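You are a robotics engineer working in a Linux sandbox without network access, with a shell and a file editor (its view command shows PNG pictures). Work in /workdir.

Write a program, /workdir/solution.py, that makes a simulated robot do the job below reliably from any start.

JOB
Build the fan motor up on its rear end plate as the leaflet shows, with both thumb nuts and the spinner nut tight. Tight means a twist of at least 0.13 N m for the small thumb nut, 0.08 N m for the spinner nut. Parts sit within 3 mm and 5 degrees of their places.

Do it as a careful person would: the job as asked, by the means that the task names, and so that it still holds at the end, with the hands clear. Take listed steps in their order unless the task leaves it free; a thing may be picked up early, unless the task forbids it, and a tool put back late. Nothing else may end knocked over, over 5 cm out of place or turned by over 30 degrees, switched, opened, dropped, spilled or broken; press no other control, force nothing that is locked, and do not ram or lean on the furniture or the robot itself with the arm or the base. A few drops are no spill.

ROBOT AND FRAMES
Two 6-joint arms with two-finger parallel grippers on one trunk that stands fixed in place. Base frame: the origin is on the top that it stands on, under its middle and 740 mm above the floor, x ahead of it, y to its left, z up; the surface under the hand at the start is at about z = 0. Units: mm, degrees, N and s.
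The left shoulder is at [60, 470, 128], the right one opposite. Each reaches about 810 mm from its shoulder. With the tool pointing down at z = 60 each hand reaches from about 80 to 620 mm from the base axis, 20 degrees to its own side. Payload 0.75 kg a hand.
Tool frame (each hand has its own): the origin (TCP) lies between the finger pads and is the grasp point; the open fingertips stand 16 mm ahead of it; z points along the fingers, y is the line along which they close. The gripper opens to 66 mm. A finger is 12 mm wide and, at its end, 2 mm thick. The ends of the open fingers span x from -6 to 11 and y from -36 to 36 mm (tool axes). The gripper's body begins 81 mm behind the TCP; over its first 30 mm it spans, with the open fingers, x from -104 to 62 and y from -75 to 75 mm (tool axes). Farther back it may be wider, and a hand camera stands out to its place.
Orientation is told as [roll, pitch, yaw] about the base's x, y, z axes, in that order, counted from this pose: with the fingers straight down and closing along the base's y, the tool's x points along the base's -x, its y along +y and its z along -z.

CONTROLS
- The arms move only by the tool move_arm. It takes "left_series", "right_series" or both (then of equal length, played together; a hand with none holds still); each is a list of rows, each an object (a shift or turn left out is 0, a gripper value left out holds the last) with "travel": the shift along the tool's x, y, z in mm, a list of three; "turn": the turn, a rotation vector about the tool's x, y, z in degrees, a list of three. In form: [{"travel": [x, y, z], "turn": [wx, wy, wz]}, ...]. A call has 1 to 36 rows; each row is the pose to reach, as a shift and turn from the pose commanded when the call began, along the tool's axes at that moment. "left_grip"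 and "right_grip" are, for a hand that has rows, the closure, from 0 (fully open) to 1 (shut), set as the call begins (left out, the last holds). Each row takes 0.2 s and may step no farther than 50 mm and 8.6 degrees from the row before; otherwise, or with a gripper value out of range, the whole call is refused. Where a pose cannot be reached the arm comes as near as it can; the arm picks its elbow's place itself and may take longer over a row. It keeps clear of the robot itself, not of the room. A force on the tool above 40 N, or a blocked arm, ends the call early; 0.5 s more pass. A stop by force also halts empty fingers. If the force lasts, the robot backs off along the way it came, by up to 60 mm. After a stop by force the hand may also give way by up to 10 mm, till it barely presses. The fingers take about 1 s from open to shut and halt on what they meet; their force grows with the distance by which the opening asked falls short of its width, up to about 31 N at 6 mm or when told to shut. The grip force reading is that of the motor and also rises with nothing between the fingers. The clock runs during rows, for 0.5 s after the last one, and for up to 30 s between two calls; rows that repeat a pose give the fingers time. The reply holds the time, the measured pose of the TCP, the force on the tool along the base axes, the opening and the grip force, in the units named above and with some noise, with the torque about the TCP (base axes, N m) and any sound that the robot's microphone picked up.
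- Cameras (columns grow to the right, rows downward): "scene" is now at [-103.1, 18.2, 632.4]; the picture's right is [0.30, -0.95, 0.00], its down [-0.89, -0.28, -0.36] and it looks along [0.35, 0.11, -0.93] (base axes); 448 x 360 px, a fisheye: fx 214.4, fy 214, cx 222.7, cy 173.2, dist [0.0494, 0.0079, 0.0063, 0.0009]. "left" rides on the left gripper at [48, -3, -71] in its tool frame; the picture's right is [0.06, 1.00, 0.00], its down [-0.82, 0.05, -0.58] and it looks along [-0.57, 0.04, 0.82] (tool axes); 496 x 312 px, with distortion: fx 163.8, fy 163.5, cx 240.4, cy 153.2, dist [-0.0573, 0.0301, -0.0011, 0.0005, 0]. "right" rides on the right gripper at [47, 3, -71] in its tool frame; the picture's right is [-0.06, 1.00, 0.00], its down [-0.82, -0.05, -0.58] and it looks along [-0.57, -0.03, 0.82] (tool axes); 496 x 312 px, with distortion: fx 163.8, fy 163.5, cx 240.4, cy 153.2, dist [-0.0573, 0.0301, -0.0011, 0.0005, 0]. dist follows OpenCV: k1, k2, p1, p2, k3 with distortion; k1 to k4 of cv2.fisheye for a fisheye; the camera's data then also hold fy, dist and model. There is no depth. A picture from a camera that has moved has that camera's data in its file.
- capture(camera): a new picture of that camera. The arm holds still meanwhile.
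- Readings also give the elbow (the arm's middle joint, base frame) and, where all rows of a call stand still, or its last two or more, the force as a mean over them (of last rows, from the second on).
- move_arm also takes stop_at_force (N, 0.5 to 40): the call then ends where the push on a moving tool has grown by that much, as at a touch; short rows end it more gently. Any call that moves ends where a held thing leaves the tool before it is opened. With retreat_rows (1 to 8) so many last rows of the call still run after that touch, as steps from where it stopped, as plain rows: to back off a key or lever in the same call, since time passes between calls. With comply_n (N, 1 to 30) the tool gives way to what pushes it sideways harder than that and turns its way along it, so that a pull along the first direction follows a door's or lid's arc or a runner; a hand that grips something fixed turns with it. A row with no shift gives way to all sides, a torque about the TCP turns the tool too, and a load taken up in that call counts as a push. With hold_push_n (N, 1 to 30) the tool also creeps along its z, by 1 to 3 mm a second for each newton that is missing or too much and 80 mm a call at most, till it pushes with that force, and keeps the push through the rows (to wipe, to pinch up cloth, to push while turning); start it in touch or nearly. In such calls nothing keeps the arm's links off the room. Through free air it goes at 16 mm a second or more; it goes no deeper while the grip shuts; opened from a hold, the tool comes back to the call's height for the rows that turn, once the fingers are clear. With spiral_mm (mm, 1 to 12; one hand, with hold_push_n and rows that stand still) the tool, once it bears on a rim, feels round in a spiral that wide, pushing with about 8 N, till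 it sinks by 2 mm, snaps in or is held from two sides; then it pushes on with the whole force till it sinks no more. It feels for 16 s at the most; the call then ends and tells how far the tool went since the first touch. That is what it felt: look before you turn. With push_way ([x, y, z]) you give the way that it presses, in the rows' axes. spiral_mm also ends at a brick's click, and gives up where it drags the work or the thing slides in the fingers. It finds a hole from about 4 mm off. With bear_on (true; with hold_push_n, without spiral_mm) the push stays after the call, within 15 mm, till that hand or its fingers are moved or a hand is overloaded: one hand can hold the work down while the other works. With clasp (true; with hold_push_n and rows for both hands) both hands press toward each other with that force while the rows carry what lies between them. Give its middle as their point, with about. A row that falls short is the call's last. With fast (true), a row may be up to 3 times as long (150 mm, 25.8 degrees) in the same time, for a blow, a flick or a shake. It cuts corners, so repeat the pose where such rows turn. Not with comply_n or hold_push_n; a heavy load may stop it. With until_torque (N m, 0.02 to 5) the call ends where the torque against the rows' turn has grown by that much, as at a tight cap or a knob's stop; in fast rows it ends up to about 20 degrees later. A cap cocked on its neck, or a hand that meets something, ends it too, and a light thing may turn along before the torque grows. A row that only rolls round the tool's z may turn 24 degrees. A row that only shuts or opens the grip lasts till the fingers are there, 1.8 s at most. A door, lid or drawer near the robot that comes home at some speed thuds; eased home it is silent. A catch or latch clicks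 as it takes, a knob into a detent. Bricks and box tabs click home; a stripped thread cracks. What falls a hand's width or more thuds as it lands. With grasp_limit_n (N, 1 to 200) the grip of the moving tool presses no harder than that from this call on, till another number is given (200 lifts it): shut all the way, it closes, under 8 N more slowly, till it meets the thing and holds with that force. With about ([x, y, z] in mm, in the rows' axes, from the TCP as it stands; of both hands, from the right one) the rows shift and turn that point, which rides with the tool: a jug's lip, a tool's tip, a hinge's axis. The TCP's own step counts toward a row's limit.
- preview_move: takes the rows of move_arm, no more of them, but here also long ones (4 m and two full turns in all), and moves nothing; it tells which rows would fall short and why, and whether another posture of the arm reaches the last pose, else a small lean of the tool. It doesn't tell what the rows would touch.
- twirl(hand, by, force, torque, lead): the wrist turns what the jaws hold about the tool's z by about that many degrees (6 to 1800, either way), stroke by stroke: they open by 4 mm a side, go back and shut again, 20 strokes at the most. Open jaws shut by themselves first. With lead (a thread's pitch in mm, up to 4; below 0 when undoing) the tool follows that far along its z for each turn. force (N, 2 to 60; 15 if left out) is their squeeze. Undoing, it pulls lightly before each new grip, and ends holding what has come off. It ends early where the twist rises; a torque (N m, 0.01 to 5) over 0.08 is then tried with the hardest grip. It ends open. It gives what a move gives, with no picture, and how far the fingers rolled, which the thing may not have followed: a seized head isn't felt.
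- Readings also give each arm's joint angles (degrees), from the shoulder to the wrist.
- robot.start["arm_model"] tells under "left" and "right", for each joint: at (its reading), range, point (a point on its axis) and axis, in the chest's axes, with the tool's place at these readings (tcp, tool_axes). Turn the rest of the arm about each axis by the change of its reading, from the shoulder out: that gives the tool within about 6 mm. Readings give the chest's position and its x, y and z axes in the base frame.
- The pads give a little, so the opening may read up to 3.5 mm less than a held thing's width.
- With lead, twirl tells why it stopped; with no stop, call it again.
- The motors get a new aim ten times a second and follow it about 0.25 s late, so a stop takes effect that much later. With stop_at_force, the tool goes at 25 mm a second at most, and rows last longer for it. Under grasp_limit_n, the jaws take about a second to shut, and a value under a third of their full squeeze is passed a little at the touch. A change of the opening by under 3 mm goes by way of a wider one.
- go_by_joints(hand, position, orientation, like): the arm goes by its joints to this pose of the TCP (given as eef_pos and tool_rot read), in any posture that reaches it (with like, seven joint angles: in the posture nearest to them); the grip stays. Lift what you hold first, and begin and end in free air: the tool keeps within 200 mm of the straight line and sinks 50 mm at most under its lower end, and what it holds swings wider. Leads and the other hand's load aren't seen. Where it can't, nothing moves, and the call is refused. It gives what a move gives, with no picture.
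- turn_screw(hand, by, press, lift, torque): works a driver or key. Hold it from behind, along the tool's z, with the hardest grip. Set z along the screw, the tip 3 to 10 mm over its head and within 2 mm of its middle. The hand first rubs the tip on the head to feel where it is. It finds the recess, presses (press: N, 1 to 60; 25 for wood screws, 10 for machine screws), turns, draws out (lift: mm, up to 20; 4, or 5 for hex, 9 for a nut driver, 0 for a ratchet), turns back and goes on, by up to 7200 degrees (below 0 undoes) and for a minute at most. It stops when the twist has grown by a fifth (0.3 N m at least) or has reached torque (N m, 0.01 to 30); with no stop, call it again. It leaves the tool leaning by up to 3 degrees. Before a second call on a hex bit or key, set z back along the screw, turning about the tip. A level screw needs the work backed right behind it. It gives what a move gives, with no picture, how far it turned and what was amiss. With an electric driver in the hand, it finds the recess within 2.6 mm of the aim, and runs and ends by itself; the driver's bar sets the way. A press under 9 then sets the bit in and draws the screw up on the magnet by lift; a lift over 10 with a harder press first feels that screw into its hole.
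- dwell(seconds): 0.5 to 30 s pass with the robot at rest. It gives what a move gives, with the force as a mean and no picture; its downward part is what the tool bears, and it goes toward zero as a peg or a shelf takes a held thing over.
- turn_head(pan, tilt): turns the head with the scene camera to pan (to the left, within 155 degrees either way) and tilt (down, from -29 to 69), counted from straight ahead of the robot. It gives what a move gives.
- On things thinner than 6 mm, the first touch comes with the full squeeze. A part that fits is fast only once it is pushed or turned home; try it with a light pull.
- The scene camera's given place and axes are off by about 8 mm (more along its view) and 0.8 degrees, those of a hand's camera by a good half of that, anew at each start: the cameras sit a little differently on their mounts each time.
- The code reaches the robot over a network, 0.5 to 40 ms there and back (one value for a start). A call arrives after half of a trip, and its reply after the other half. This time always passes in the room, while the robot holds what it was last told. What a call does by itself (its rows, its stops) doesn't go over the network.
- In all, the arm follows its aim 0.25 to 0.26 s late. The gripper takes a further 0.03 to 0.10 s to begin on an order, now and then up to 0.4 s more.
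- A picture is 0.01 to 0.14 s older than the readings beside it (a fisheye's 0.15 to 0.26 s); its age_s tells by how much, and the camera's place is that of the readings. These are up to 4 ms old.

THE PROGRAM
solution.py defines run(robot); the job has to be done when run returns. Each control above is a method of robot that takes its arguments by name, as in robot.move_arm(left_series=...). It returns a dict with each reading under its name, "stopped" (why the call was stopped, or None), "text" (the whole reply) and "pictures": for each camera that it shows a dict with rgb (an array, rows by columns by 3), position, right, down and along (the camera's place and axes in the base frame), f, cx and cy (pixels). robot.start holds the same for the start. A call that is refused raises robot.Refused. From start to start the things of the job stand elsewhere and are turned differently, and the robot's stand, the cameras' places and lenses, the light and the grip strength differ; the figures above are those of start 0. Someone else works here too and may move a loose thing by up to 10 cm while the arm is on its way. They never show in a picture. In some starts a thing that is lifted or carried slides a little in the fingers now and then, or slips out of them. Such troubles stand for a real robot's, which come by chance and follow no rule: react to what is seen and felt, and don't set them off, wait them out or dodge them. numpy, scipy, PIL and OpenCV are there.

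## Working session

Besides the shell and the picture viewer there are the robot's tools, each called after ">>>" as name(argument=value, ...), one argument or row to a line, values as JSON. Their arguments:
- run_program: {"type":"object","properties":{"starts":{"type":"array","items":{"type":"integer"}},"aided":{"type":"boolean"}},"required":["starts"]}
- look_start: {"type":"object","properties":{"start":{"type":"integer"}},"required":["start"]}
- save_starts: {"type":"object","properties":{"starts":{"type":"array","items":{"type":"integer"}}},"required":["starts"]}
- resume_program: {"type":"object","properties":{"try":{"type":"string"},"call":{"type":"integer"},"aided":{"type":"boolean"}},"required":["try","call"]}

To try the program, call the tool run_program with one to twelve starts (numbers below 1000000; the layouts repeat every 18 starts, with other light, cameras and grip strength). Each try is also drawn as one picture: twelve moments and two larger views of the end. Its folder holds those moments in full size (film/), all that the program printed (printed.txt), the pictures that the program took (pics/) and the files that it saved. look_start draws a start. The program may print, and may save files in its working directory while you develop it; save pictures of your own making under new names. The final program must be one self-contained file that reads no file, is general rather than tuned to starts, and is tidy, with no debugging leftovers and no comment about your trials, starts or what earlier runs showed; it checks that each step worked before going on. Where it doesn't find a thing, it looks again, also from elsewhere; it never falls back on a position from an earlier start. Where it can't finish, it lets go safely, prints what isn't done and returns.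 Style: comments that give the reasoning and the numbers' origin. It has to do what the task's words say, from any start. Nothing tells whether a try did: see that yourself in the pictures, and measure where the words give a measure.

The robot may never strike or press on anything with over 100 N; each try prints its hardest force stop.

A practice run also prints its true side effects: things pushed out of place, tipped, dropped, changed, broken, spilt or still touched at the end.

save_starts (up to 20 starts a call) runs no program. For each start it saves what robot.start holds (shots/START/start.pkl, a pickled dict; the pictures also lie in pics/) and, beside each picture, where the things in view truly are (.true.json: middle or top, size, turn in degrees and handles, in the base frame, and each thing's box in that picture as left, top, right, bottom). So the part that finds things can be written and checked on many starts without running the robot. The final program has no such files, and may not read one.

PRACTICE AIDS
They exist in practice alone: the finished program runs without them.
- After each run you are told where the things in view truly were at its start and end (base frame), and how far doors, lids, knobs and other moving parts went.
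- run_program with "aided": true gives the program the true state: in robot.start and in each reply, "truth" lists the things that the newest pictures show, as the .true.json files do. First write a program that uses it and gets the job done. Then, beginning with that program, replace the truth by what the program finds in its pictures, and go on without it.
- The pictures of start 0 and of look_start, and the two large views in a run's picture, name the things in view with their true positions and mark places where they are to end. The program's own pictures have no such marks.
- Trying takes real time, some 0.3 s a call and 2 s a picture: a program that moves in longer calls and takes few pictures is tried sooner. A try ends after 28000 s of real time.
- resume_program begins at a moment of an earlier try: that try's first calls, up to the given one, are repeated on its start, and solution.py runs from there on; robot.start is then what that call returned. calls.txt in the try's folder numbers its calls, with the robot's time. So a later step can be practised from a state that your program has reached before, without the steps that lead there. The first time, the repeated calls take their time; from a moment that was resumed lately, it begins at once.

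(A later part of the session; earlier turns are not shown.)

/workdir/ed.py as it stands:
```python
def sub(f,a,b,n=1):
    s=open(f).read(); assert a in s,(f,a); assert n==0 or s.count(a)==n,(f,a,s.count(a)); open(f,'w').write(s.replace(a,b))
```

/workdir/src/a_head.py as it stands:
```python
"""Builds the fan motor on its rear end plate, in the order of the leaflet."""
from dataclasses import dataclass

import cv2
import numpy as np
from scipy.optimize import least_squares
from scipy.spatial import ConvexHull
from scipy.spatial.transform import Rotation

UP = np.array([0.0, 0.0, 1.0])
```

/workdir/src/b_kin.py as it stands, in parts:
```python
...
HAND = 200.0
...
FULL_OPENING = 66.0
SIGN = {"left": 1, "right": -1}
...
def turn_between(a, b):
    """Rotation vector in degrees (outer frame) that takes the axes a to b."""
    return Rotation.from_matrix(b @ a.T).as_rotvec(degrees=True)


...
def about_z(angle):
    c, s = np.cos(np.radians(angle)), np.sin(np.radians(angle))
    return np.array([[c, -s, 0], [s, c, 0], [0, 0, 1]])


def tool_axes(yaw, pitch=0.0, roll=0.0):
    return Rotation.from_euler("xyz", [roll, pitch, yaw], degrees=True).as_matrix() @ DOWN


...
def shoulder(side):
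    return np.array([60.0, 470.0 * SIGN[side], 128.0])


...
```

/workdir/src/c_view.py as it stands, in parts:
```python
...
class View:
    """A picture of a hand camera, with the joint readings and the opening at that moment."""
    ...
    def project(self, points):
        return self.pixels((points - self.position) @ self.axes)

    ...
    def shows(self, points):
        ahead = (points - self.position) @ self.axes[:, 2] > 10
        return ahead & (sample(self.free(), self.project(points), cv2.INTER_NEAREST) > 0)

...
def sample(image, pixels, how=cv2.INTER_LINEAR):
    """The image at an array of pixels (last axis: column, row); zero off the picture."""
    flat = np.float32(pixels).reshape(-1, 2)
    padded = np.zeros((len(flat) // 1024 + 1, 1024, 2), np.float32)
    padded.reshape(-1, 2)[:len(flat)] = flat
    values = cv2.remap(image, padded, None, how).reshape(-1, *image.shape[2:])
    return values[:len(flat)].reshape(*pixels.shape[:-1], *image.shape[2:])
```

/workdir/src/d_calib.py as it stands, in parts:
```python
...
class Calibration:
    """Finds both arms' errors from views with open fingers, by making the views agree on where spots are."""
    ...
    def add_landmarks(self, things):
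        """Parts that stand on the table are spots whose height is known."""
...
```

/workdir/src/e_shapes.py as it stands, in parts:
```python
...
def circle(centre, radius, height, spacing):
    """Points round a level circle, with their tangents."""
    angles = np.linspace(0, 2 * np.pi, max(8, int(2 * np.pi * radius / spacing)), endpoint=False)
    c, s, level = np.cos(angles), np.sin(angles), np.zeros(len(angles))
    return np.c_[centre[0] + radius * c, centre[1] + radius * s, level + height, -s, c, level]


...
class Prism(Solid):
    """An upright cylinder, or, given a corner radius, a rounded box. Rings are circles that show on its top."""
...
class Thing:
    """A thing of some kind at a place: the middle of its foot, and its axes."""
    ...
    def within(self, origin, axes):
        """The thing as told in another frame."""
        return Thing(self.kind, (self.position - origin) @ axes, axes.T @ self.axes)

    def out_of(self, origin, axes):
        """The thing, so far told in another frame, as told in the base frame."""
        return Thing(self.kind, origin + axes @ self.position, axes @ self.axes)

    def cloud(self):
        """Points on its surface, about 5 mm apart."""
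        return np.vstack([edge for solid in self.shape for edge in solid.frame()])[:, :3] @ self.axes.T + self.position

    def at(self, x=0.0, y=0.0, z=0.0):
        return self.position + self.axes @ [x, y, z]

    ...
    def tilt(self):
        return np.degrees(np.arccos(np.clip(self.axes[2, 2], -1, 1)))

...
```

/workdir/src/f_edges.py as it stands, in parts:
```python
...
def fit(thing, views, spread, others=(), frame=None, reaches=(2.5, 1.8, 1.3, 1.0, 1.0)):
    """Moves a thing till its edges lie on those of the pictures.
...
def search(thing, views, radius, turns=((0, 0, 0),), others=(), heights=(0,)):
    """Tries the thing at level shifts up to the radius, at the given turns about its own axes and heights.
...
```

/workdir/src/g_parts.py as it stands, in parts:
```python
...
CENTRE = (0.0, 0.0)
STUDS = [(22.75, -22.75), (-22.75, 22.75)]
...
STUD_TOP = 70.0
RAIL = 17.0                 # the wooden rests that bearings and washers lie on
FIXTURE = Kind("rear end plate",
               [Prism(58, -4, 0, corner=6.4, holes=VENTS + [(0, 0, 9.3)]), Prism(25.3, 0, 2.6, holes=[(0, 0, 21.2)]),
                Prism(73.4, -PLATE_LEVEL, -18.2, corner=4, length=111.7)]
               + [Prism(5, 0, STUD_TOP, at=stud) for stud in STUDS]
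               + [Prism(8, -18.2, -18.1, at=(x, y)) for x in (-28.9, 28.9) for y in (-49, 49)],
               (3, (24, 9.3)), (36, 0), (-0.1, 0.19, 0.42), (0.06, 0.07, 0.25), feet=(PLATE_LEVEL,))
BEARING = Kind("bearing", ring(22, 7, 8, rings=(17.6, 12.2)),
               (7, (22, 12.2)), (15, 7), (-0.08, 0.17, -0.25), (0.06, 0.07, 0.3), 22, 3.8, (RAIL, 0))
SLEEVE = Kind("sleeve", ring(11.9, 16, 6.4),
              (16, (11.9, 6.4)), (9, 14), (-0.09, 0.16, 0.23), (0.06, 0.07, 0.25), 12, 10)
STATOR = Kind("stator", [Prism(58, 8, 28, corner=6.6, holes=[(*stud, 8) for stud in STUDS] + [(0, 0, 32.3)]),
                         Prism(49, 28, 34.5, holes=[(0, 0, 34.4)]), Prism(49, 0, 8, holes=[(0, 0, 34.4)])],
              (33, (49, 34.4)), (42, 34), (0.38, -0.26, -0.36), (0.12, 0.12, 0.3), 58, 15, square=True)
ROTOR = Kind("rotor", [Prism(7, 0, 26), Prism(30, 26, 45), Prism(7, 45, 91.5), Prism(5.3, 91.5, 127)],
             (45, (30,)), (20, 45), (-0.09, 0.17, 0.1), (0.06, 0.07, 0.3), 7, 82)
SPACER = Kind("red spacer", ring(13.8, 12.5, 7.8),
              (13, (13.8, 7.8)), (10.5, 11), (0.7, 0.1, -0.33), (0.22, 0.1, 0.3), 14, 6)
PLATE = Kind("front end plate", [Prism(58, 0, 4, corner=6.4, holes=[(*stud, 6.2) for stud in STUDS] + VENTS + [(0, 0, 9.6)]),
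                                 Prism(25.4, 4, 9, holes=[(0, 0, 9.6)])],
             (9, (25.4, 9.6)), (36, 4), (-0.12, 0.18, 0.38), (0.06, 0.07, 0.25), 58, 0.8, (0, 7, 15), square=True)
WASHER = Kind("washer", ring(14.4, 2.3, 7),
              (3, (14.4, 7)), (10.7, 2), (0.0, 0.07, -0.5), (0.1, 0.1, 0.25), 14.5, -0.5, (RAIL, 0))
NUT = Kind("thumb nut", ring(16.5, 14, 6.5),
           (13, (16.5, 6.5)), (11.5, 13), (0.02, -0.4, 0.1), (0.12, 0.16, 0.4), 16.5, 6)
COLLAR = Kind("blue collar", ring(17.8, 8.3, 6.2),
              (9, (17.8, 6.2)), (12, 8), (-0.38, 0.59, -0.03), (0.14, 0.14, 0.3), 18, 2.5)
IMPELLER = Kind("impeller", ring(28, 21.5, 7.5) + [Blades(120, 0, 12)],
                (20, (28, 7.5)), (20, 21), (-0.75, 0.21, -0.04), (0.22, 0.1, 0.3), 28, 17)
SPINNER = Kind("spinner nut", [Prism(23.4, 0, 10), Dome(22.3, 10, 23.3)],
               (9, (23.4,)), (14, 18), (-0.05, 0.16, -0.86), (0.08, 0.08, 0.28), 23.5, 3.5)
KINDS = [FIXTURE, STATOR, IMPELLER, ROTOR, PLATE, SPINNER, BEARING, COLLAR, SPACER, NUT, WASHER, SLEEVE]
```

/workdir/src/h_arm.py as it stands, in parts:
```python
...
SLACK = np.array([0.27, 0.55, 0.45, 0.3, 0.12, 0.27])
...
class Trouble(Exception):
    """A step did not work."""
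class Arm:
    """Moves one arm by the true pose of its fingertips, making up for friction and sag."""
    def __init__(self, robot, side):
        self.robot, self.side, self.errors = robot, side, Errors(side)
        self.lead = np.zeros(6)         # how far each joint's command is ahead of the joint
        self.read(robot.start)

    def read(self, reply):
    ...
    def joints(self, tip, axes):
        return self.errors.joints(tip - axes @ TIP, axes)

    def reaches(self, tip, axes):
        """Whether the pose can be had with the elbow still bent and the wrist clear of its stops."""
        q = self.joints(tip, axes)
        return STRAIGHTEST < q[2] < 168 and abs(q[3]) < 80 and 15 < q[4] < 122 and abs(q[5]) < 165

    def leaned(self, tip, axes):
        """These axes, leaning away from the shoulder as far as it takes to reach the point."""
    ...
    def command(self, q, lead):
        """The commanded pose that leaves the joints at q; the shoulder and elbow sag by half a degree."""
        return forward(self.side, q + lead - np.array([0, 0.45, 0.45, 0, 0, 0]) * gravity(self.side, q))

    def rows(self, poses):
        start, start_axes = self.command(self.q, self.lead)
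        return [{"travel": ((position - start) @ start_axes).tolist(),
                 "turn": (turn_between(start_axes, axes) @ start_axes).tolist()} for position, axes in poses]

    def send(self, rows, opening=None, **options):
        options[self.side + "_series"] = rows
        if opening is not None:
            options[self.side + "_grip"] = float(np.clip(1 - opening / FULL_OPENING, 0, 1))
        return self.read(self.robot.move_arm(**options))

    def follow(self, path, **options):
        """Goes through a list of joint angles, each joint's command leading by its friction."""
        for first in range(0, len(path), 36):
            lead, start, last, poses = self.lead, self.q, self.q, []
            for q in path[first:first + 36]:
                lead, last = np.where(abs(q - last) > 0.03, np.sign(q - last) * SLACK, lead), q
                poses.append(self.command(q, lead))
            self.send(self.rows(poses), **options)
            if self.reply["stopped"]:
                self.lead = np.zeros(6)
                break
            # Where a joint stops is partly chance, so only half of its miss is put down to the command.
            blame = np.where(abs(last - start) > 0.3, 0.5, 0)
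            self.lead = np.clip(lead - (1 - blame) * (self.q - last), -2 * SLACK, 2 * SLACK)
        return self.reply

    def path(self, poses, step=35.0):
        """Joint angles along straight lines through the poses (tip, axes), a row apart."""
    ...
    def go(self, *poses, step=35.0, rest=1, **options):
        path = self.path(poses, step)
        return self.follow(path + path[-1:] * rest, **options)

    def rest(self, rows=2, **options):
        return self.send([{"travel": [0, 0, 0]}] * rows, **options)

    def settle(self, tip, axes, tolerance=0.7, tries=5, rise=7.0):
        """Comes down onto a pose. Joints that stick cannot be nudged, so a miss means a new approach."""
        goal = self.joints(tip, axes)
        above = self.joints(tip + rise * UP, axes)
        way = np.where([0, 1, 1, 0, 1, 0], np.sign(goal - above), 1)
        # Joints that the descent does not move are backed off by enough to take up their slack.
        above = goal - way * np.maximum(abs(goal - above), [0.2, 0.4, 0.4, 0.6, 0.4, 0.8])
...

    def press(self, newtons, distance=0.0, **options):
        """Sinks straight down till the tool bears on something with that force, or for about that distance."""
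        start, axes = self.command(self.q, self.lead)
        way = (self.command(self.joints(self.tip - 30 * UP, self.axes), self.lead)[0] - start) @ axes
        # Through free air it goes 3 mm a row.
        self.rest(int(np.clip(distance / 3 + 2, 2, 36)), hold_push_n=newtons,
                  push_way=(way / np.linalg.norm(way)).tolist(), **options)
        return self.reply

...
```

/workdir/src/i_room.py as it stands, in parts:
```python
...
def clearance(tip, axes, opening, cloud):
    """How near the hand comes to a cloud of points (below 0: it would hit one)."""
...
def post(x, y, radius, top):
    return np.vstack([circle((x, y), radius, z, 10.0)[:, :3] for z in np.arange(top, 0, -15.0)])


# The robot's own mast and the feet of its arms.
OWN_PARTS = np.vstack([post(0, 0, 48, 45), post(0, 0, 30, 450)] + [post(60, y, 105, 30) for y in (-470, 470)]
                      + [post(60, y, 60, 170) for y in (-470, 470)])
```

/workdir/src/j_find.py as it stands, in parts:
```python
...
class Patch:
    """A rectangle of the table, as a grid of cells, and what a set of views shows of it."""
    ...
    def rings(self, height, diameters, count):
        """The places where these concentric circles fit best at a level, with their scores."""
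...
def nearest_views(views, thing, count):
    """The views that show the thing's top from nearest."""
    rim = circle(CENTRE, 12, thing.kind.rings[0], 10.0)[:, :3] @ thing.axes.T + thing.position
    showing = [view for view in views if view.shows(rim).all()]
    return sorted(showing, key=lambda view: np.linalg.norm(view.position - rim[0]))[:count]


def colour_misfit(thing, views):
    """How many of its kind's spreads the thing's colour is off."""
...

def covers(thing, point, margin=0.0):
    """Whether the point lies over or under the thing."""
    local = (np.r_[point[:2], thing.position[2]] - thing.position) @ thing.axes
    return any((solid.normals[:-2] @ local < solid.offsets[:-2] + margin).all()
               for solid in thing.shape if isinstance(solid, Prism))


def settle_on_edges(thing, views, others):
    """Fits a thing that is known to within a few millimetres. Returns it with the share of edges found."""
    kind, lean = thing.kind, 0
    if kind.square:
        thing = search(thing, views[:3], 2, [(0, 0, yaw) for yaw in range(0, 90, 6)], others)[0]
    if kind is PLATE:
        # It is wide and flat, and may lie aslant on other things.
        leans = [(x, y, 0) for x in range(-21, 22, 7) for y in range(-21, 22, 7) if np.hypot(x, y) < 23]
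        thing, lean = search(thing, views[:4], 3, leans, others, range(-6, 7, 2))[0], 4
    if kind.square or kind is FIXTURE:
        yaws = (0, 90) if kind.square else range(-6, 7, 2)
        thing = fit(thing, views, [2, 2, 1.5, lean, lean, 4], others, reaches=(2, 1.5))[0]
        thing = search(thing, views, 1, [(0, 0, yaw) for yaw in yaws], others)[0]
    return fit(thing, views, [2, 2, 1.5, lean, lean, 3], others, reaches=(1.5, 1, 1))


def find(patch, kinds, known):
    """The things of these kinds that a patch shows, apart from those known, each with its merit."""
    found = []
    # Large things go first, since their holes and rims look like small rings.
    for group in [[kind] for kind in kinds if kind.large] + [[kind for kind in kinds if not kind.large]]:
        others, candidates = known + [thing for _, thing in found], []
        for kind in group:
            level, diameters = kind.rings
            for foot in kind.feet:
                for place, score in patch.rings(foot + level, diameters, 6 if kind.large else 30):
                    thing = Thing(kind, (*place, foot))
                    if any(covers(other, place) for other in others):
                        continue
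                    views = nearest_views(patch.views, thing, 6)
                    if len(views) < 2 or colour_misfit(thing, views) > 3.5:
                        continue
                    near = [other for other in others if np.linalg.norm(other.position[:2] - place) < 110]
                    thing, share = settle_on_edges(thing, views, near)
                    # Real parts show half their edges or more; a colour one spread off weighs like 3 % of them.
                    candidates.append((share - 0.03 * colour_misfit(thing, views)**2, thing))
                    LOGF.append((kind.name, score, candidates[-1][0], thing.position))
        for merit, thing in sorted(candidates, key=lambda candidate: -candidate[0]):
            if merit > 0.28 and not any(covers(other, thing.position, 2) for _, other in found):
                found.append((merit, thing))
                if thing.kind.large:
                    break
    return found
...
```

```bash
cd /workdir
python - <<'E'
from ed import sub
# parts
sub('src/g_parts.py','''Prism(25.4, 4, 9, holes=[(0, 0, 9.6)])],
             (9, (25.4, 9.6)), (36, 4), (-0.12, 0.18, 0.38), (0.06, 0.07, 0.25), 58, 0.8, (0, 7, 15), square=True)''','''Prism(25.4, 4, 7.3, holes=[(0, 0, 9.6)])],
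             (7.3, (25.4, 9.6)), (36, 4), (-0.12, 0.18, 0.38), (0.06, 0.07, 0.25), 58, -0.3, (1.7, 8.7, 16.7), square=True)''')
sub('src/g_parts.py','14.5, -0.5, (RAIL, 0))','14.5, -1.5, (RAIL, 0))')
s=open('src/g_parts.py').read()
s=s[:s.index('KINDS = [')]+'''KINDS = [FIXTURE, STATOR, IMPELLER, ROTOR, PLATE, SPINNER, BEARING, COLLAR, SPACER, NUT, WASHER, SLEEVE]


@dataclass(eq=False)
class Step:
    """One part's place on the rear end plate. Heights are those of its foot, and add up from the parts' sizes."""
    kind: Kind
    at: tuple
    seat: float         # where it ends
    entries: tuple      # where, on its way down, it meets a post or a hole
    thread: float = 0.0     # how far above its seat it rests before it is screwed down


SHAFT_TOP = 118.5
STEPS = [Step(BEARING, CENTRE, 0, (3,)),
         *[Step(SLEEVE, stud, 0, (STUD_TOP,)) for stud in STUDS],
         Step(STATOR, CENTRE, 8, (STUD_TOP - 8,)),
         Step(ROTOR, CENTRE, -8.7, (19,)),
         Step(SPACER, CENTRE, 36.3, (SHAFT_TOP,)),
         Step(BEARING, CENTRE, 49, (SHAFT_TOP,)),
         *[Step(SLEEVE, stud, 36, (STUD_TOP,)) for stud in STUDS],
         Step(PLATE, CENTRE, 52, (SHAFT_TOP + 2, STUD_TOP)),
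         *[Step(WASHER, stud, 56.3, (STUD_TOP + 1,)) for stud in STUDS],
         *[Step(NUT, stud, 59, (STUD_TOP,), 6.3) for stud in STUDS],
         Step(COLLAR, CENTRE, 79.5, (SHAFT_TOP,)),
         Step(IMPELLER, CENTRE, 88.7, (SHAFT_TOP,)),
         Step(SPINNER, CENTRE, 111, (SHAFT_TOP,), 6.0)]
'''
open('src/g_parts.py','w').write(s)
# finder
s=open('src/j_find.py').read()
a=s.index('def covers('); b=s.index('def settle_on_edges')
s=s[:a]+'''def covers(thing, points, margin=0.0):
    """Whether points lie over or under the thing."""
    local = (np.asarray(points)[..., :2] - thing.position[:2]) @ thing.axes[:2, :2]
    return np.any([(local @ solid.normals[:-2, :2].T < solid.offsets[:-2] + margin).all(-1)
                   for solid in thing.shape if isinstance(solid, Prism)], axis=0)


'''+s[b:s.index('def find(')]+'''def sightings(patch, kind, others):
    """Things of a kind that a patch may show, clear of the others, each with its merit."""
    level, diameters = kind.rings
    for foot in kind.feet:
        for place, _ in patch.rings(foot + level, diameters, 6 if kind.large else 30):
            thing = Thing(kind, (*place, foot))
            if any(covers(other, place) for other in others):
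                continue
            views = nearest_views(patch.views, thing, 6)
            if len(views) >= 2 and colour_misfit(thing, views) < 3.6:
                near = [other for other in others if np.linalg.norm(other.position[:2] - place) < 110]
                thing, share = settle_on_edges(thing, views, near)
                # Real parts show half their edges or more; a colour one spread off weighs like 3 % of them.
                yield thing, share - 0.03 * colour_misfit(thing, views)**2


def find(patch, wanted, known, fixed):
    """The best matches for a list of kinds, from the patch or among the known things, with their merits."""
    found = {}
    # Large things go first, since their holes and rims look like small rings.
    for group in [[kind] for kind in KINDS if kind.large] + [[kind for kind in KINDS if not kind.large]]:
        candidates = {thing: merit for thing, merit in known.items() if thing.kind in group}
        for kind in group:
            if sum(thing.kind is kind and merit > 0.5 for thing, merit in known.items()) < wanted.count(kind):
                candidates.update(sightings(patch, kind, fixed + list(found)))
        for thing in sorted(candidates, key=candidates.get, reverse=True):
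            if (candidates[thing] > 0.28 and not any(covers(other, thing.position, 2) for other in found)
                    and sum(other.kind is thing.kind for other in found) < wanted.count(thing.kind)):
                found[thing] = candidates[thing]
    return found


def across_rail(views, thing):
    """The direction (degrees) across the rail that a thing lies on, from the edges next to it."""
    patch = Patch(views, thing.position[:2] - 20, thing.position[:2] + 20)
    distance = np.linalg.norm(patch.place(np.moveaxis(np.indices(patch.size), 0, -1)) - thing.position[:2], axis=-1)
    return np.angle(patch.edges(RAIL)[(distance > 9) & (distance < 17)].mean(), deg=True) / 2


def blade_gap(view, impeller):
    """The direction (degrees) of a gap between the impeller's five blades."""
    points = circle(CENTRE, 52, 6, 2.0)[:, :3] + impeller.position
    points = points[view.shows(points)]
    red, green, _ = np.log(sample(view.rgb, view.project(points)) + 8.0).T
    angles = np.arctan2(*(points - impeller.position).T[1::-1])
    # The blades are blue-green, and nothing under them is.
    return np.angle((np.exp(5j * angles) * (red - green - np.mean(red - green))).sum(), deg=True) / 5
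'''
open('src/j_find.py','w').write(s)
sub('src/i_room.py','''post(0, 0, 48, 45), post(0, 0, 30, 450)] + [post(60, y, 105, 30) for y in (-470, 470)]''','''post(0, 0, 60, 12), post(0, 0, 45, 45), post(0, 0, 30, 450)]
                      + [post(60, y, 110, 20) for y in (-470, 470)]''')
sub('src/a_head.py','import ConvexHull','import ConvexHull, KDTree')
# arm
sub('src/h_arm.py','''        self.read(robot.start)
''','''        self.held = None                # the thing in the fingers, told in the frame of their tips
        self.read(robot.start)
''')
sub('src/h_arm.py','''        return self.read(self.robot.move_arm(**options))
''','''        self.read(self.robot.move_arm(**options))
        if self.reply["stopped"]:
            self.lead = np.zeros(6)     # a stop sets the command to where the arm is
            if not {"spiral_mm", "until_torque"} & set(options):
                raise Trouble(self.reply["stopped"])
''')
sub('src/h_arm.py','''            if self.reply["stopped"]:
                self.lead = np.zeros(6)
                break
            # Where''','''            # Where''')
sub('src/h_arm.py','''-2 * SLACK, 2 * SLACK)
        return self.reply
''','''-2 * SLACK, 2 * SLACK)
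''')
sub('src/h_arm.py','''        return self.follow(path + path[-1:] * rest, **options)
''','''        self.follow(path + path[-1:] * rest, **options)
        if np.linalg.norm(self.tip - poses[-1][0]) > 15:
            self.lead = np.zeros(6)
            raise Trouble(f"the {self.side} hand fell short of its pose")
''')
sub('src/h_arm.py','''        return self.send([{"travel": [0, 0, 0]}] * rows, **options)
''','''        self.send([{"travel": [0, 0, 0]}] * rows, **options)

    def roll(self, angle, pace=24.0, wait=0, **options):
        """Turns the hand about its own axis, clockwise as seen from above, after waiting for some rows."""
        count = int(np.ceil(abs(angle) / pace))
        steps = [0] * wait + [angle * i / count for i in range(1, count + 1)] + [angle]
        self.send([{"turn": [0, 0, float(step)]} for step in steps], **options)
''')
s=open('src/h_arm.py').read()
a=s.index('    def press(')
s=s[:a]+'''    def downward(self):
        """The way straight down, along the commanded tool's axes."""
        start, axes = self.command(self.q, self.lead)
        way = (self.command(self.joints(self.tip - 30 * UP, self.axes), self.lead)[0] - start) @ axes
        return way / np.linalg.norm(way)

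    def press(self, newtons, distance=0.0, **options):
        """Sinks straight down till the tool bears on something with that force, or for about that distance."""
        # Through free air it goes 2 to 3 mm a row.
        self.rest(int(np.clip(distance / 2.3 + 2, 2, 36)), hold_push_n=newtons, push_way=self.downward().tolist(), **options)

    def ease(self):
        """Takes the push off after a press, which leaves the command about 11 mm below the hand."""
        if not self.reply["stopped"]:
            self.send([{"travel": (-8 * self.downward()).tolist()}])
        self.lead = np.zeros(6)

    def carried(self):
        return self.held.out_of(self.tip, self.axes)

    def pose_for(self, foot, axes):
        """The hand's pose with these axes that puts the held thing's foot at a point."""
        return foot - axes @ self.held.position, axes

    def look(self):
        picture = self.robot.capture(camera=self.side)["pictures"][self.side]
        return View(picture, self.errors, self.q, self.opening)
'''
open('src/h_arm.py','w').write(s)
E
cat > src/k_bench.py <<'E'


# ------------------------------------------------------------------ planning

TABLE = np.array([[-40.0, -440.0], [620.0, 600.0]])     # the corners of what the hands can reach of it
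WORK_YAW = -45.0        # against the rear plate: the fingers then open across the line of studs and shaft


def mid_table(tip):
    """The nearest point where the hand can turn, clear of the mast, the leaflet and the arms' feet."""
    return np.clip(tip, [200, -320, 0], [380, 320, 500])


@dataclass
class Grasp:
    arm: Arm
    axes: np.ndarray
    opening: float
    direct: bool        # whether the part can go onto the motor in this grip
    room: float
    merit: float


class Bench:
    """What is known to stand where, and the ways of the hands among it."""

    def __init__(self):
        self.wanted = [step.kind for step in STEPS]     # the kinds that are still loose
        self.loose = {}                 # the parts found of them, with their merits
        self.built = []                 # the rear end plate and the parts on it
        self.tall = np.zeros((0, 3))    # spots on high things, such as the leaflets
        self.clutter = np.zeros((0, 2))     # edges of low things, such as the wooden rests

    def place_of(self, step):
        return Thing(step.kind, self.built[0].at(*step.at, step.seat), self.built[0].axes)

    def things(self, without=None):
        return [thing for thing in self.built + list(self.loose) if thing is not without]

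    def obstacles(self, without=None):
        return np.vstack([OWN_PARTS, self.tall] + [thing.cloud() for thing in self.things(without)])

    def note_tall(self, points):
        for thing in self.things():
            points = points[~covers(thing, points, 12)]
        points = points[points[:, 2] > 30]
        # A spot with no neighbours is a mismatch.
        self.tall = points[KDTree(points).query_ball_point(points, 30, return_length=True) >= 3]

    def note_clutter(self, patch):
        # The table's grain stays under 0.3.
        edges = np.max([abs(patch.edges(level)) for level in (9, RAIL, 26)], axis=0)
        points = patch.place(np.argwhere(edges[::2, ::2] > 0.4) * 2)
        for thing in self.loose:
            points = points[~covers(thing, points, 10 if thing.kind.large else 6)]
        inside = ((self.clutter >= patch.low) & (self.clutter < patch.place(patch.size))).all(1)
        self.clutter = np.vstack([self.clutter[~inside], points])

    def missing(self, view):
        """The loose parts that a view should show well, and does not."""
        gone = []
        for thing in self.loose:
            if np.linalg.norm(view.position - thing.position) < 320 and nearest_views([view], thing, 1):
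                others = [other for other in self.things(thing) if np.linalg.norm(other.position - thing.position) < 200]
                # Parts that are there score 0.4 or more, the bare table 0.3 at most.
                if (len(thing.edges(view, others)[0]) > 0.7 * len(thing.edges(view)[0])
                        and search(thing, [view], 5, others=others)[1] < 0.33):
                    gone.append(thing)
        return gone

    def carry_height(self, arm):
        """A height at which the fingertips, and what hangs below them, pass over all parts."""
        hang = arm.held.kind.grip + 0.3 * np.ptp(arm.held.cloud()[:, 0]) / 2 if arm.held else 0
        return max([170] + [thing.position[2] + thing.kind.height + 16 + hang for thing in self.things()])

    def room_at(self, arm, thing, axes, opening, obstacles):
        """How clear the hand stays as it comes to a part and grips it; None where it cannot get there."""
        tip, above = thing.at(z=thing.kind.grip), thing.at(z=thing.kind.height + 22)
        wrist, foot = (tip - axes[:, 2] * HAND)[:2], shoulder(arm.side)[:2]
        # The forearm, some 70 mm wide, must pass the mast, and the hand's body the low things.
        if (not arm.reaches(tip, axes) or np.linalg.norm(np.linspace(foot, wrist, 40), axis=1).min() < 78
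                or (tip + BODY_CORNERS @ axes.T)[:, 2].min() < 32):
            return None
        high = np.r_[tip[:2], 180]
        poses = [(tip, opening), (tip, thing.kind.width), (above, min(FULL_OPENING, thing.kind.width + 36))]
        poses += [(point, FULL_OPENING) for point in np.linspace(high, mid_table(high), 3)]
        return min(clearance(point, arm.leaned(point, axes), width, obstacles) for point, width in poses)

    def grasps(self, arm, thing, yaws, pitches, obstacles):
        kind = thing.kind
        obstacles = obstacles[np.linalg.norm(obstacles[:, :2] - thing.position[:2], axis=1) < 280]
        clutter = self.clutter[np.linalg.norm(self.clutter - thing.position[:2], axis=1) < 60] - thing.position[:2]
        for yaw in yaws:
            for pitch in pitches:
                axes = thing.axes @ tool_axes(yaw - thing.yaw(), pitch)
                for gap in (16, 9):
                    opening = min(FULL_OPENING, kind.width + gap)
                    room = self.room_at(arm, thing, axes, opening, obstacles)
                    if room is None:
                        break
                    along, across = abs(clutter @ about_z(yaw)[:2, :2]).T
                    under = ((along < 10) & (across > kind.width / 2) & (across < opening / 2 + 8)).sum()
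                    lowest = thing.at(z=kind.grip)[2] - abs(axes[2, 1]) * opening / 2 - abs(axes[2, 0]) * 6
                    direct = arm.side == "left" and pitch == 0
                    # Room counts up to 9 mm; clutter under the fingers, a detour and an odd pose count against it.
                    merit = (min(room, 9) + 0.03 * room - 0.25 * under - 0.15 * abs(pitch) - 4 * (not direct) - 2 * (gap < 16)
                             + 2 * min(lowest, 0) - abs(arm.joints(thing.position, axes)[5]) / 120)
                    yield Grasp(arm, axes, opening, direct, room, merit)
                    if room > 7:
                        break

    def spots(self, thing):
        """Free places on the table, in easy reach of the left hand and away from the motor: the best first."""
        places = np.array([(x, y) for x in range(110, 430, 15) for y in range(-100, 400, 15)], float)
        reach = np.linalg.norm(places - shoulder("left")[:2], axis=1)
        places = places[(reach > 240) & (reach < 540)]
        radius = np.linalg.norm(thing.cloud()[:, :2] - thing.position[:2], axis=1).max()
        room = KDTree(np.vstack([self.obstacles(thing)[:, :2], self.clutter])).query(places)[0] - radius
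        near = np.maximum(0, 150 - np.linalg.norm(places - self.built[0].position[:2], axis=1))
        merit = np.minimum(room, 40) - 0.3 * near - 0.02 * np.linalg.norm(places - thing.position[:2], axis=1)
        return [places[i] for i in np.argsort(-merit) if room[i] > 4]
E
cat > src/l_job.py <<'E'


# ------------------------------------------------------------------- the job

# The left hand's round over the table (x, y, z of the tips, yaw, pitch, roll); the right hand's is its mirror
# image. The tilts and turns let the pictures tell the errors of the single joints apart.
ROUND = [(260, 440, 200, 0, 0, 0), (380, 420, 190, 0, 8, 0), (380, 280, 175, 0, 0, 10), (380, 140, 190, 0, 5, -10),
         (360, 20, 175, 0, 0, 0), (270, 20, 190, 0, 10, 0), (270, 160, 175, 0, 15, 0), (270, 300, 190, 0, -12, 0),
         (150, 250, 175, 0, 10, 0), (150, 130, 190, 0, 0, 12), (160, 20, 175, 0, 8, 0),
         (170, 60, 175, -60, 0, 0), (290, 30, 175, -90, 0, 0), (330, 150, 180, -100, 10, 0), (340, 290, 190, -90, 0, -12),
         (300, 410, 175, -120, 0, 0), (200, 240, 175, -170, 0, 0),
         (180, 130, 180, 80, 0, 0), (310, 70, 175, 70, 0, 0), (330, 230, 180, 90, 10, 0), (300, 370, 175, 90, 0, 12)]
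LOOKOUTS = [(side, (x, sign * y, z), about_z(sign * yaw) @ tool_axes(0, pitch, sign * roll))
            for side, sign in SIGN.items() for x, y, z, yaw, pitch, roll in ROUND if side == "left" or y < 400]


class Job:
    """Finds the parts and brings them to the motor, one by one."""

    def __init__(self, robot):
        self.arms = {side: Arm(robot, side) for side in SIGN}
        self.left, self.right = self.arms.values()
        self.out = {self.left, self.right}      # the arms that are not parked
        self.bench = Bench()
        self.views = {}                         # the newest view from each lookout
        self.done = []

    # Ways

    def travel(self, arm, tip, axes, **options):
        """Goes up, across and down, with the other arm out of the way."""
        if arm not in self.out:
            for other in list(self.out):
                self.park(other)
            self.out.add(arm)
        height = self.bench.carry_height(arm)
        start, end = np.r_[arm.tip[:2], max(height, arm.tip[2])], np.r_[tip[:2], max(height, tip[2])]
        points = [arm.tip + 25 * UP, start, start] if arm.tip[2] < height - 25 else [start]
        poses = [(point, arm.axes) for point in points]
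        if np.linalg.norm(turn_between(arm.axes, axes)) > 35 or np.linalg.norm(end - start) > 170:
            poses += [(mid_table(start), arm.axes), (mid_table(end), axes)]
        poses += [(end, axes)] + [(np.array(tip, float), axes)] * bool(tip[2] < height)
        arm.go(*[(point, arm.leaned(point, turned)) for point, turned in poses], rest=2, **options)

    def park(self, arm):
        self.travel(arm, np.array([250.0, 420 * SIGN[arm.side], 230]), tool_axes(0))
        self.out.discard(arm)

    # Looking

    def look_from(self, numbers):
        for number in sorted(numbers):
            side, tip, axes = LOOKOUTS[number]
            self.travel(self.arms[side], np.array(tip, float), axes, opening=FULL_OPENING, step=42)
            self.views[number] = self.arms[side].look()
            note("survey", number, quiet=True)  #dev
        return [self.views[number] for number in numbers]

    def first_survey(self):
        """Calibrates the arms on a round of pictures, and finds the rear end plate and the parts in them."""
        bench = self.bench
        self.park(self.right)
        for _ in range(2):
            views = self.look_from(range(len(LOOKOUTS)))
            calibration = Calibration(views, {side: arm.errors for side, arm in self.arms.items()})
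            found = find(Patch(views, *TABLE), [FIXTURE] + bench.wanted, {}, [])
            if any(thing.kind is FIXTURE and merit > 0.4 for thing, merit in found.items()):
                break
        else:
            raise Trouble("the rear end plate is not to be seen")
        calibration.add_landmarks([thing for thing, merit in found.items() if merit > 0.45 and thing.kind is not PLATE])
        for arm in self.arms.values():
            arm.read(arm.reply)
        for thing, merit in found.items():
            lean = 2 * (thing.kind is PLATE)
            thing = fit(thing, nearest_views(views, thing, 8), [5, 5, 4, lean, lean, 2], reaches=(4, 3, 2, 1.5, 1, 1))[0]
            if thing.kind is FIXTURE:
                bench.built.append(thing)
            else:
                bench.loose[levelled(thing)] = merit
        bench.note_tall(calibration.points)
        bench.note_clutter(Patch(views, *TABLE))
        note("errors", {side: arm.errors.values for side, arm in self.arms.items()}, quiet=True)  #dev
        note("found", bench.loose)  #dev
        # Close views from three sides give the plate's pose in the posture that the arm will work in.
        views = []
        for yaw in (45, WORK_YAW, -135):
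            self.travel(self.left, bench.built[0].at(z=115), tool_axes(yaw)) if not views else self.left.go(
                (bench.built[0].at(z=115), tool_axes(yaw)), rest=2)
            views.append(self.left.look())
        note("fixture", bench.built[0])  #dev
        bench.built[0], share = fit(bench.built[0], views, [2, 2, 1, 0, 0, 1], list(bench.loose))
        note("fixture", bench.built[0], share)  #dev
        if share < 0.3:
            raise Trouble("the rear end plate could not be measured")

    def survey(self, place=None):
        """Looks again for the loose parts round a place, or all over the table."""
        bench, numbers, corners = self.bench, list(self.views), TABLE
        if place is not None:
            spot = np.r_[place[:2], 10][None]
            numbers = sorted((number for number in numbers if self.views[number].shows(spot)[0]),
                             key=lambda number: np.linalg.norm(self.views[number].position - spot))[:9]
            # Things are moved by up to 100 mm.
            corners = place[:2] + np.array([[-130], [130]])
        patch = Patch(self.look_from(numbers), *corners)
        # What the new views would not show well stays as it is known.
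        known = {thing: merit for thing, merit in bench.loose.items()
                 if (abs(thing.position[:2] - corners.mean(0)) > np.ptp(corners, axis=0) / 2 - 30).any()
                 or len(nearest_views(patch.views, thing, 3)) < 3}
        found = find(patch, bench.wanted, known, bench.built)
        bench.loose = {levelled(thing): merit for thing, merit in found.items()}
        bench.note_clutter(patch)
        note("found", place, bench.loose)  #dev

    def watch(self, arm):
        """Takes a picture, and makes sure that the parts in it are still where they were."""
        view = arm.look()
        gone = self.bench.missing(view)
        note("watch", gone, quiet=not gone)  #dev
        if gone:
            for thing in gone:
                del self.bench.loose[thing]
            self.survey(gone[0].position)
            raise Trouble(f"a {gone[0].kind.name} was not where it had been")
        return view

    def part(self, kind):
        """The best known loose part of a kind."""
        for _ in range(2):
            parts = [thing for thing in self.bench.loose if thing.kind is kind]
            if parts:
                return max(parts, key=self.bench.loose.get)
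            self.survey()
        raise Trouble(f"no {kind.name} is to be seen")

    # Picking up and setting down

    def best_grasp(self, thing, more=()):
        """The best way for either hand to take a part, even if more things were to stand about."""
        if thing.kind.square:
            yaws = thing.yaw() + np.arange(0, 360, 90)
        elif thing.kind is WASHER and thing.position[2] > 5:
            # It is too thin to be gripped above its rail, so the fingers go down on either side of that.
            yaws = across_rail(list(self.views.values()), thing) + np.array([90, -90])
        else:
            yaws = np.arange(0, 360, 15)
        obstacles = np.vstack([self.bench.obstacles(thing)] + [other.cloud() for other in more])
        grasps = list(self.bench.grasps(self.left, thing, yaws, [0], obstacles))
        if not any(grasp.merit > 5 for grasp in grasps):
            grasps += self.bench.grasps(self.left, thing, yaws, [-24, -12, 12, 24], obstacles)
            grasps += self.bench.grasps(self.right, thing, yaws, [-24, -12, 0, 12, 24], obstacles)
        return max(grasps, key=lambda grasp: grasp.merit + 3 * min(grasp.room - 1.5, 0), default=None)

    def pick(self, thing, grasp):
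        if grasp is None or grasp.room < -3:
            raise Trouble(f"the fingers have no room at the {thing.kind.name}")
        arm, axes, kind = grasp.arm, grasp.axes, thing.kind
        note("pick", thing, arm.side, "yaw %.0f lean %.0f room %.1f merit %.1f open %.0f" % (np.degrees(np.arctan2(-axes[0, 1], axes[1, 1])), np.degrees(np.arccos(-axes[2, 2])), grasp.room, grasp.merit, grasp.opening))  #dev
        self.travel(arm, np.r_[thing.position[:2], self.bench.carry_height(arm)], axes, opening=FULL_OPENING)
        self.watch(arm)
        above = thing.at(z=kind.height + 22)
        arm.go((above, arm.leaned(above, axes)), opening=min(FULL_OPENING, kind.width + 36), rest=2)
        view, others = self.watch(arm), self.bench.things(thing)
        seen, score = search(thing, [view], 8, others=others)
        lean = 1.5 * (thing.tilt() > 1)
        seen, share = fit(seen, [view], [2, 2, 0.3, lean, lean, 3 * kind.square], others)
        note("seen", seen, seen.position - thing.position, score, share, colour_misfit(seen, [view]))  #dev
        if score < 0.38:
            del self.bench.loose[thing]
            self.survey(thing.position)
            raise Trouble(f"the {kind.name} did not show from near")
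        axes = seen.axes @ thing.axes.T @ axes
        # A nut goes near the wrist's axis, so that turning the wrist does not swing it about.
        tip = seen.at(z=kind.grip) + axes @ [2.5 * (kind in (NUT, SPINNER) and grasp.direct), 0, 0]
        tip[2] = max(tip[2], 1.0 + 6 * abs(axes[2, 0]))
        above = tip + (kind.height - kind.grip + 4) * UP
        arm.go((above, arm.leaned(above, axes)), opening=grasp.opening)
        arm.settle(tip + min(kind.height - kind.grip + 3, 15) * UP, axes, 1.0)
        arm.go((tip + UP, axes), step=5)
        if kind is WASHER and seen.position[2] < 5:
            arm.press(2, 3)
            arm.ease()
        elif abs(arm.tip - tip).max() > 0.8:
            arm.settle(tip, axes, 0.7, tries=3, rise=5)
        arm.rest(1, opening=0)
        note("shut", arm.tip - tip, arm.opening, arm.reply[arm.side + "_grip_force"])  #dev
        del self.bench.loose[thing]
        # Closing, the fingers centre it between them.
        arm.held = seen.within(arm.tip, arm.axes)
        arm.held.position[1] = 0
        self.check_grip(arm)
        arm.go((arm.tip + 22 * UP, arm.leaned(arm.tip + 22 * UP, axes)), step=7, rest=2)
        self.examine(arm)

    def check_grip(self, arm):
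        # The pads give, so the opening reads up to 3.5 mm less than the width.
        if not -3.5 < arm.opening - arm.held.kind.width < 2:
            raise Trouble(f"the {arm.held.kind.name} is not held right")

    def examine(self, arm):
        """Measures how the part sits in the fingers."""
        self.check_grip(arm)
        view = arm.look()
        seen, share = fit(arm.carried(), [view], [0.6, 0.5, 0.15, 0.5, 0.7, 2 * arm.held.kind.square], frame=arm.axes)
        note("held", arm.held, seen.within(arm.tip, arm.axes).position - arm.held.position, share, arm.opening)  #dev
        arm.held = seen.within(arm.tip, arm.axes)

    def set_down(self, arm):
        """Stands the held part on a free spot, from where the left hand can take it well."""
        bench, held = self.bench, arm.held
        kind, obstacles, best = held.kind, bench.obstacles(), (-np.inf, None, None)
        for spot in bench.spots(Thing(kind, arm.carried().position))[:150]:
            for yaw in range(0, 360, 30):
                thing = Thing(kind, (*spot, min(kind.feet)), about_z(yaw))
                axes = thing.axes @ held.axes.T
                room = bench.room_at(arm, thing, axes, min(FULL_OPENING, kind.width + 12), obstacles)
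                if room is not None:
                    best = max(best, (min(room, 12) - abs(arm.joints(thing.position, axes)[5]) / 120, thing, axes),
                               key=lambda option: option[0])
            if best[0] > 8:
                break
        room, thing, axes = best
        if room < 0:
            raise Trouble(f"there is no free spot for the {kind.name}")
        note("set down", thing, room)  #dev
        self.travel(arm, *arm.pose_for(thing.at(z=16), axes))
        self.examine(arm)
        axes = thing.axes @ arm.held.axes.T
        arm.settle(*arm.pose_for(thing.at(z=4), axes), 1.5)
        arm.press(2, 8)
        arm.ease()
        down = arm.carried()
        note("down", down)  #dev
        self.release(arm)
        above = np.r_[arm.tip[:2], kind.height + 15]
        arm.go((above, arm.leaned(above, axes)), step=12)
        thing = Thing(kind, (*down.position[:2], thing.position[2]), about_z(down.yaw()))
        bench.loose[thing] = 1.0
        return thing

    def release(self, arm):
        arm.rest(3, opening=min(FULL_OPENING, arm.held.kind.width + 11))
        arm.held = None

    def shift(self, thing):
        """Moves a part to a free spot."""
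        grasp = self.best_grasp(thing)
        self.pick(thing, grasp)
        return self.set_down(grasp.arm)

    # Building

    def mounting_axes(self, step):
        """The hand's axes with which a part can be put in its place: a list of choices for each way to hold it."""
        if step.kind.square:
            choices = [(0, 180), (-90, 90)]
        else:
            choices = [WORK_YAW + np.array([0, -12, 12])]
        return [[self.bench.built[0].axes @ tool_axes(yaw) for yaw in yaws] for yaws in choices]

    def mounting_room(self, step, axes, things):
        tip = self.bench.place_of(step).at(z=step.kind.grip)
        if not self.left.reaches(tip, axes):
            return -np.inf
        return min([40.0] + [clearance(tip, axes, FULL_OPENING, thing.cloud()) for thing in things])

    def make_room(self, step):
        """Moves away the parts that would hinder a step, or that it would put out of the fingers' reach."""
        bench = self.bench
        for thing in list(bench.loose):
            # The front plate may lie on other parts, and hide them or pin them down.
            if thing.kind is PLATE and step.kind is not PLATE and thing.cloud()[:, 2].max() > 13 + 0 * thing.tilt():
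                self.shift(thing)
                self.survey(thing.position)
        place = bench.place_of(step)
        for thing in list(bench.loose):
            if thing.kind is not step.kind and np.linalg.norm((thing.position - place.position)[:2]) < 150:
                hinders = any(max(self.mounting_room(step, axes, [thing]) for axes in choices) < 5
                              for choices in self.mounting_axes(step))
                if not hinders and step.kind.large:
                    now, then = self.best_grasp(thing), self.best_grasp(thing, [place])
                    hinders = now is not None and now.room > 0 and (then is None or then.room < min(now.room - 1, 4))
                if hinders:
                    note("in the way", thing)  #dev
                    self.shift(thing)

    def fetch(self, kind):
        """Gets a part into the left hand, gripped from straight above."""
        thing = self.part(kind)
        grasp = self.best_grasp(thing)
        if grasp is not None and not grasp.direct:
            thing = self.shift(thing)
            grasp = self.best_grasp(thing)
        if grasp is not None and not grasp.direct:
            raise Trouble(f"the {kind.name} cannot be gripped from above")
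        self.pick(thing, grasp)

    def sink(self, height, slack):
        """Lowers the held part till its foot is at a height, feeling for the way where it sticks. Tells if it got there."""
        arm = self.left
        for feel in (True, True, False):
            left = arm.carried().position[2] - height
            for _ in range(12):
                arm.press(3, left + 3)
                self.check_grip(arm)
                before, left = left, arm.carried().position[2] - height
                note("press", left, quiet=True)  #dev
                if left < min(slack, 0.8) or before - left < 1.2:
                    break
            note("sunk", left, arm.reply["left_force"])  #dev
            if left < slack or not feel:
                break
            arm.press(6, spiral_mm=3.5)
            note("spiral", arm.carried().position[2] - height, arm.reply["stopped"])  #dev
            if arm.carried().position[2] - height < slack:
                return True
        return left < slack

    def insert(self, step, axes):
        """Brings the held part over its post and lowers it as far as it goes without turning."""
        arm, bench = self.left, self.bench
        fixture, rotors = bench.built[0], [thing for thing in bench.built if thing.kind is ROTOR]
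        entries = [fixture.at(*step.at, height) for height in step.entries]
        if rotors and step.at == CENTRE:
            # The shaft has play in its bearings, and leans.
            entries[0][:2] = rotors[0].at(z=ROTOR.height)[:2]
        self.travel(arm, *arm.pose_for(entries[0] + 14 * UP, axes))
        self.examine(arm)
        if step.kind.square:
            axes = fixture.axes @ about_z(180 * round((arm.carried().yaw() - fixture.yaw()) / 180)) @ arm.held.axes.T
        elif step.kind is ROTOR:
            axes = Rotation.align_vectors(UP, axes @ arm.held.axes[:, 2])[0].as_matrix() @ axes
        # Fingertips that reach below a part's foot land first.
        rest = fixture.at(z=step.seat + step.thread + max(0, -step.kind.grip))[2]
        for _ in range(3):
            for entry, following in zip(entries, entries[1:] + [None]):
                off = arm.settle(*arm.pose_for(entry + 4 * UP, axes))
                note("over", off)  #dev
                if not (self.sink(rest, 2.5) if following is None else self.sink(following[2] + 15, 10)):
                    break
                if following is None:
                    return
                arm.ease()
            arm.ease()
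            arm.go(arm.pose_for(entries[0] + 14 * UP, axes), step=8, rest=2)
            self.examine(arm)
        raise Trouble(f"the {step.kind.name} would not go into its place")

    def mount(self, step):
        arm, bench = self.left, self.bench
        choices = [axes for each in self.mounting_axes(step) for axes in each
                   if not step.kind.square or abs((bench.built[0].axes.T @ axes @ arm.held.axes.T)[0, 0]) > 0.7]
        axes = max(choices, key=lambda axes: min(self.mounting_room(step, axes, bench.loose), 8))
        if step.kind is NUT:
            self.screw_nut(step)
        elif step.kind is SPINNER:
            self.screw_spinner(step)
        else:
            self.insert(step, axes)
            note("at seat", arm.carried().position - bench.place_of(step).position, arm.look() and "")  #dev
            arm.ease()
            self.release(arm)

    def inspect(self, step):
        """Looks at a step's place from above. Tells whether its part is there."""
        arm, bench, place = self.left, self.bench, self.bench.place_of(step)
        high = max(145, bench.built[0].position[2] + step.entries[0] + step.kind.height * (step.kind is SPINNER) + 12)
        arm.go((np.r_[arm.tip[:2], max(high, arm.tip[2])], arm.axes), step=20)
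        arm.rest(3, opening=FULL_OPENING)
        view = arm.look()
        seen, score = search(place, [view], 2.5, others=bench.built)
        seen, share = fit(seen, [view], [1, 1, 0.5, 1, 1, 1], bench.built)
        note("inspect", seen.position - place.position, seen.tilt(), score, share, colour_misfit(seen, [view]))  #dev
        note("truth", arm.robot, "inspect")  #dev
        if score < 0.3:
            return False
        bench.built.append(place)
        for index, thing in enumerate(bench.built):
            if thing.kind is ROTOR:
                others = [other for other in bench.built if other is not thing]
                leans = [(x, y, 0) for x in np.arange(-2, 2.1, 0.5) for y in np.arange(-2, 2.1, 0.5)]
                thing = search(Thing(ROTOR, thing.position), [view], 0, leans, others)[0]
                bench.built[index], share = fit(thing, [view], [0, 0, 0, 1, 1, 0], others, reaches=(2, 1.5, 1))
                note("shaft", bench.built[index].at(z=127) - bench.built[0].position, share)  #dev
        return True

    def recover(self):
        """After a trouble: puts down what is still held, and finds again what was lost."""
        for arm in self.arms.values():
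            if arm.held is None:
                continue
            try:
                self.check_grip(arm)
                self.set_down(arm)
            except Trouble:
                place = arm.carried().position
                arm.rest(3, opening=min(FULL_OPENING, max(arm.opening, arm.held.kind.width) + 11))
                arm.held = None
                self.survey(place)

    def build(self):
        self.first_survey()
        for step in STEPS:
            note("STEP", step.kind.name)  #dev
            for _ in range(6):
                try:
                    self.recover()
                    self.make_room(step)
                    self.fetch(step.kind)
                    self.mount(step)
                    if self.inspect(step):
                        break
                    raise Trouble(f"the {step.kind.name} is not in its place")
                except Trouble as trouble:
                    print(f"Trying again, as {trouble}.")
                    note("TROUBLE", str(trouble))  #dev
                    note("truth", self.left.robot, "trouble")  #dev
            else:
                raise Trouble(f"the {step.kind.name} could not be fitted")
            self.bench.wanted.remove(step.kind)
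            self.done.append(step)

    def leave(self):
        """Lets go of anything held, on the table if it can, and takes both hands away."""
        for arm in (self.left, self.right):
            try:
                if arm.held is not None:
                    self.set_down(arm)
            except Trouble:
                arm.rest(4, opening=FULL_OPENING)
                arm.held = None
            if arm in self.out:
                self.park(arm)
E
cat > src/m_run.py <<'E'


def run(robot):
    job = Assembly(robot)
    start_log(robot)  #dev
    try:
        job.build()
    except (Trouble, robot.Refused) as trouble:
        print(f"Stopped, as {trouble}. Not done:", ", ".join(step.kind.name for step in STEPS if step not in job.done))
        note("GAVE UP", str(trouble))  #dev
    try:
        job.leave()
    except (Trouble, robot.Refused) as trouble:
        print(f"The hands could not be taken clear, as {trouble}.")
    note("END", len(job.done))  #dev
E
```

```text
(no output)
```

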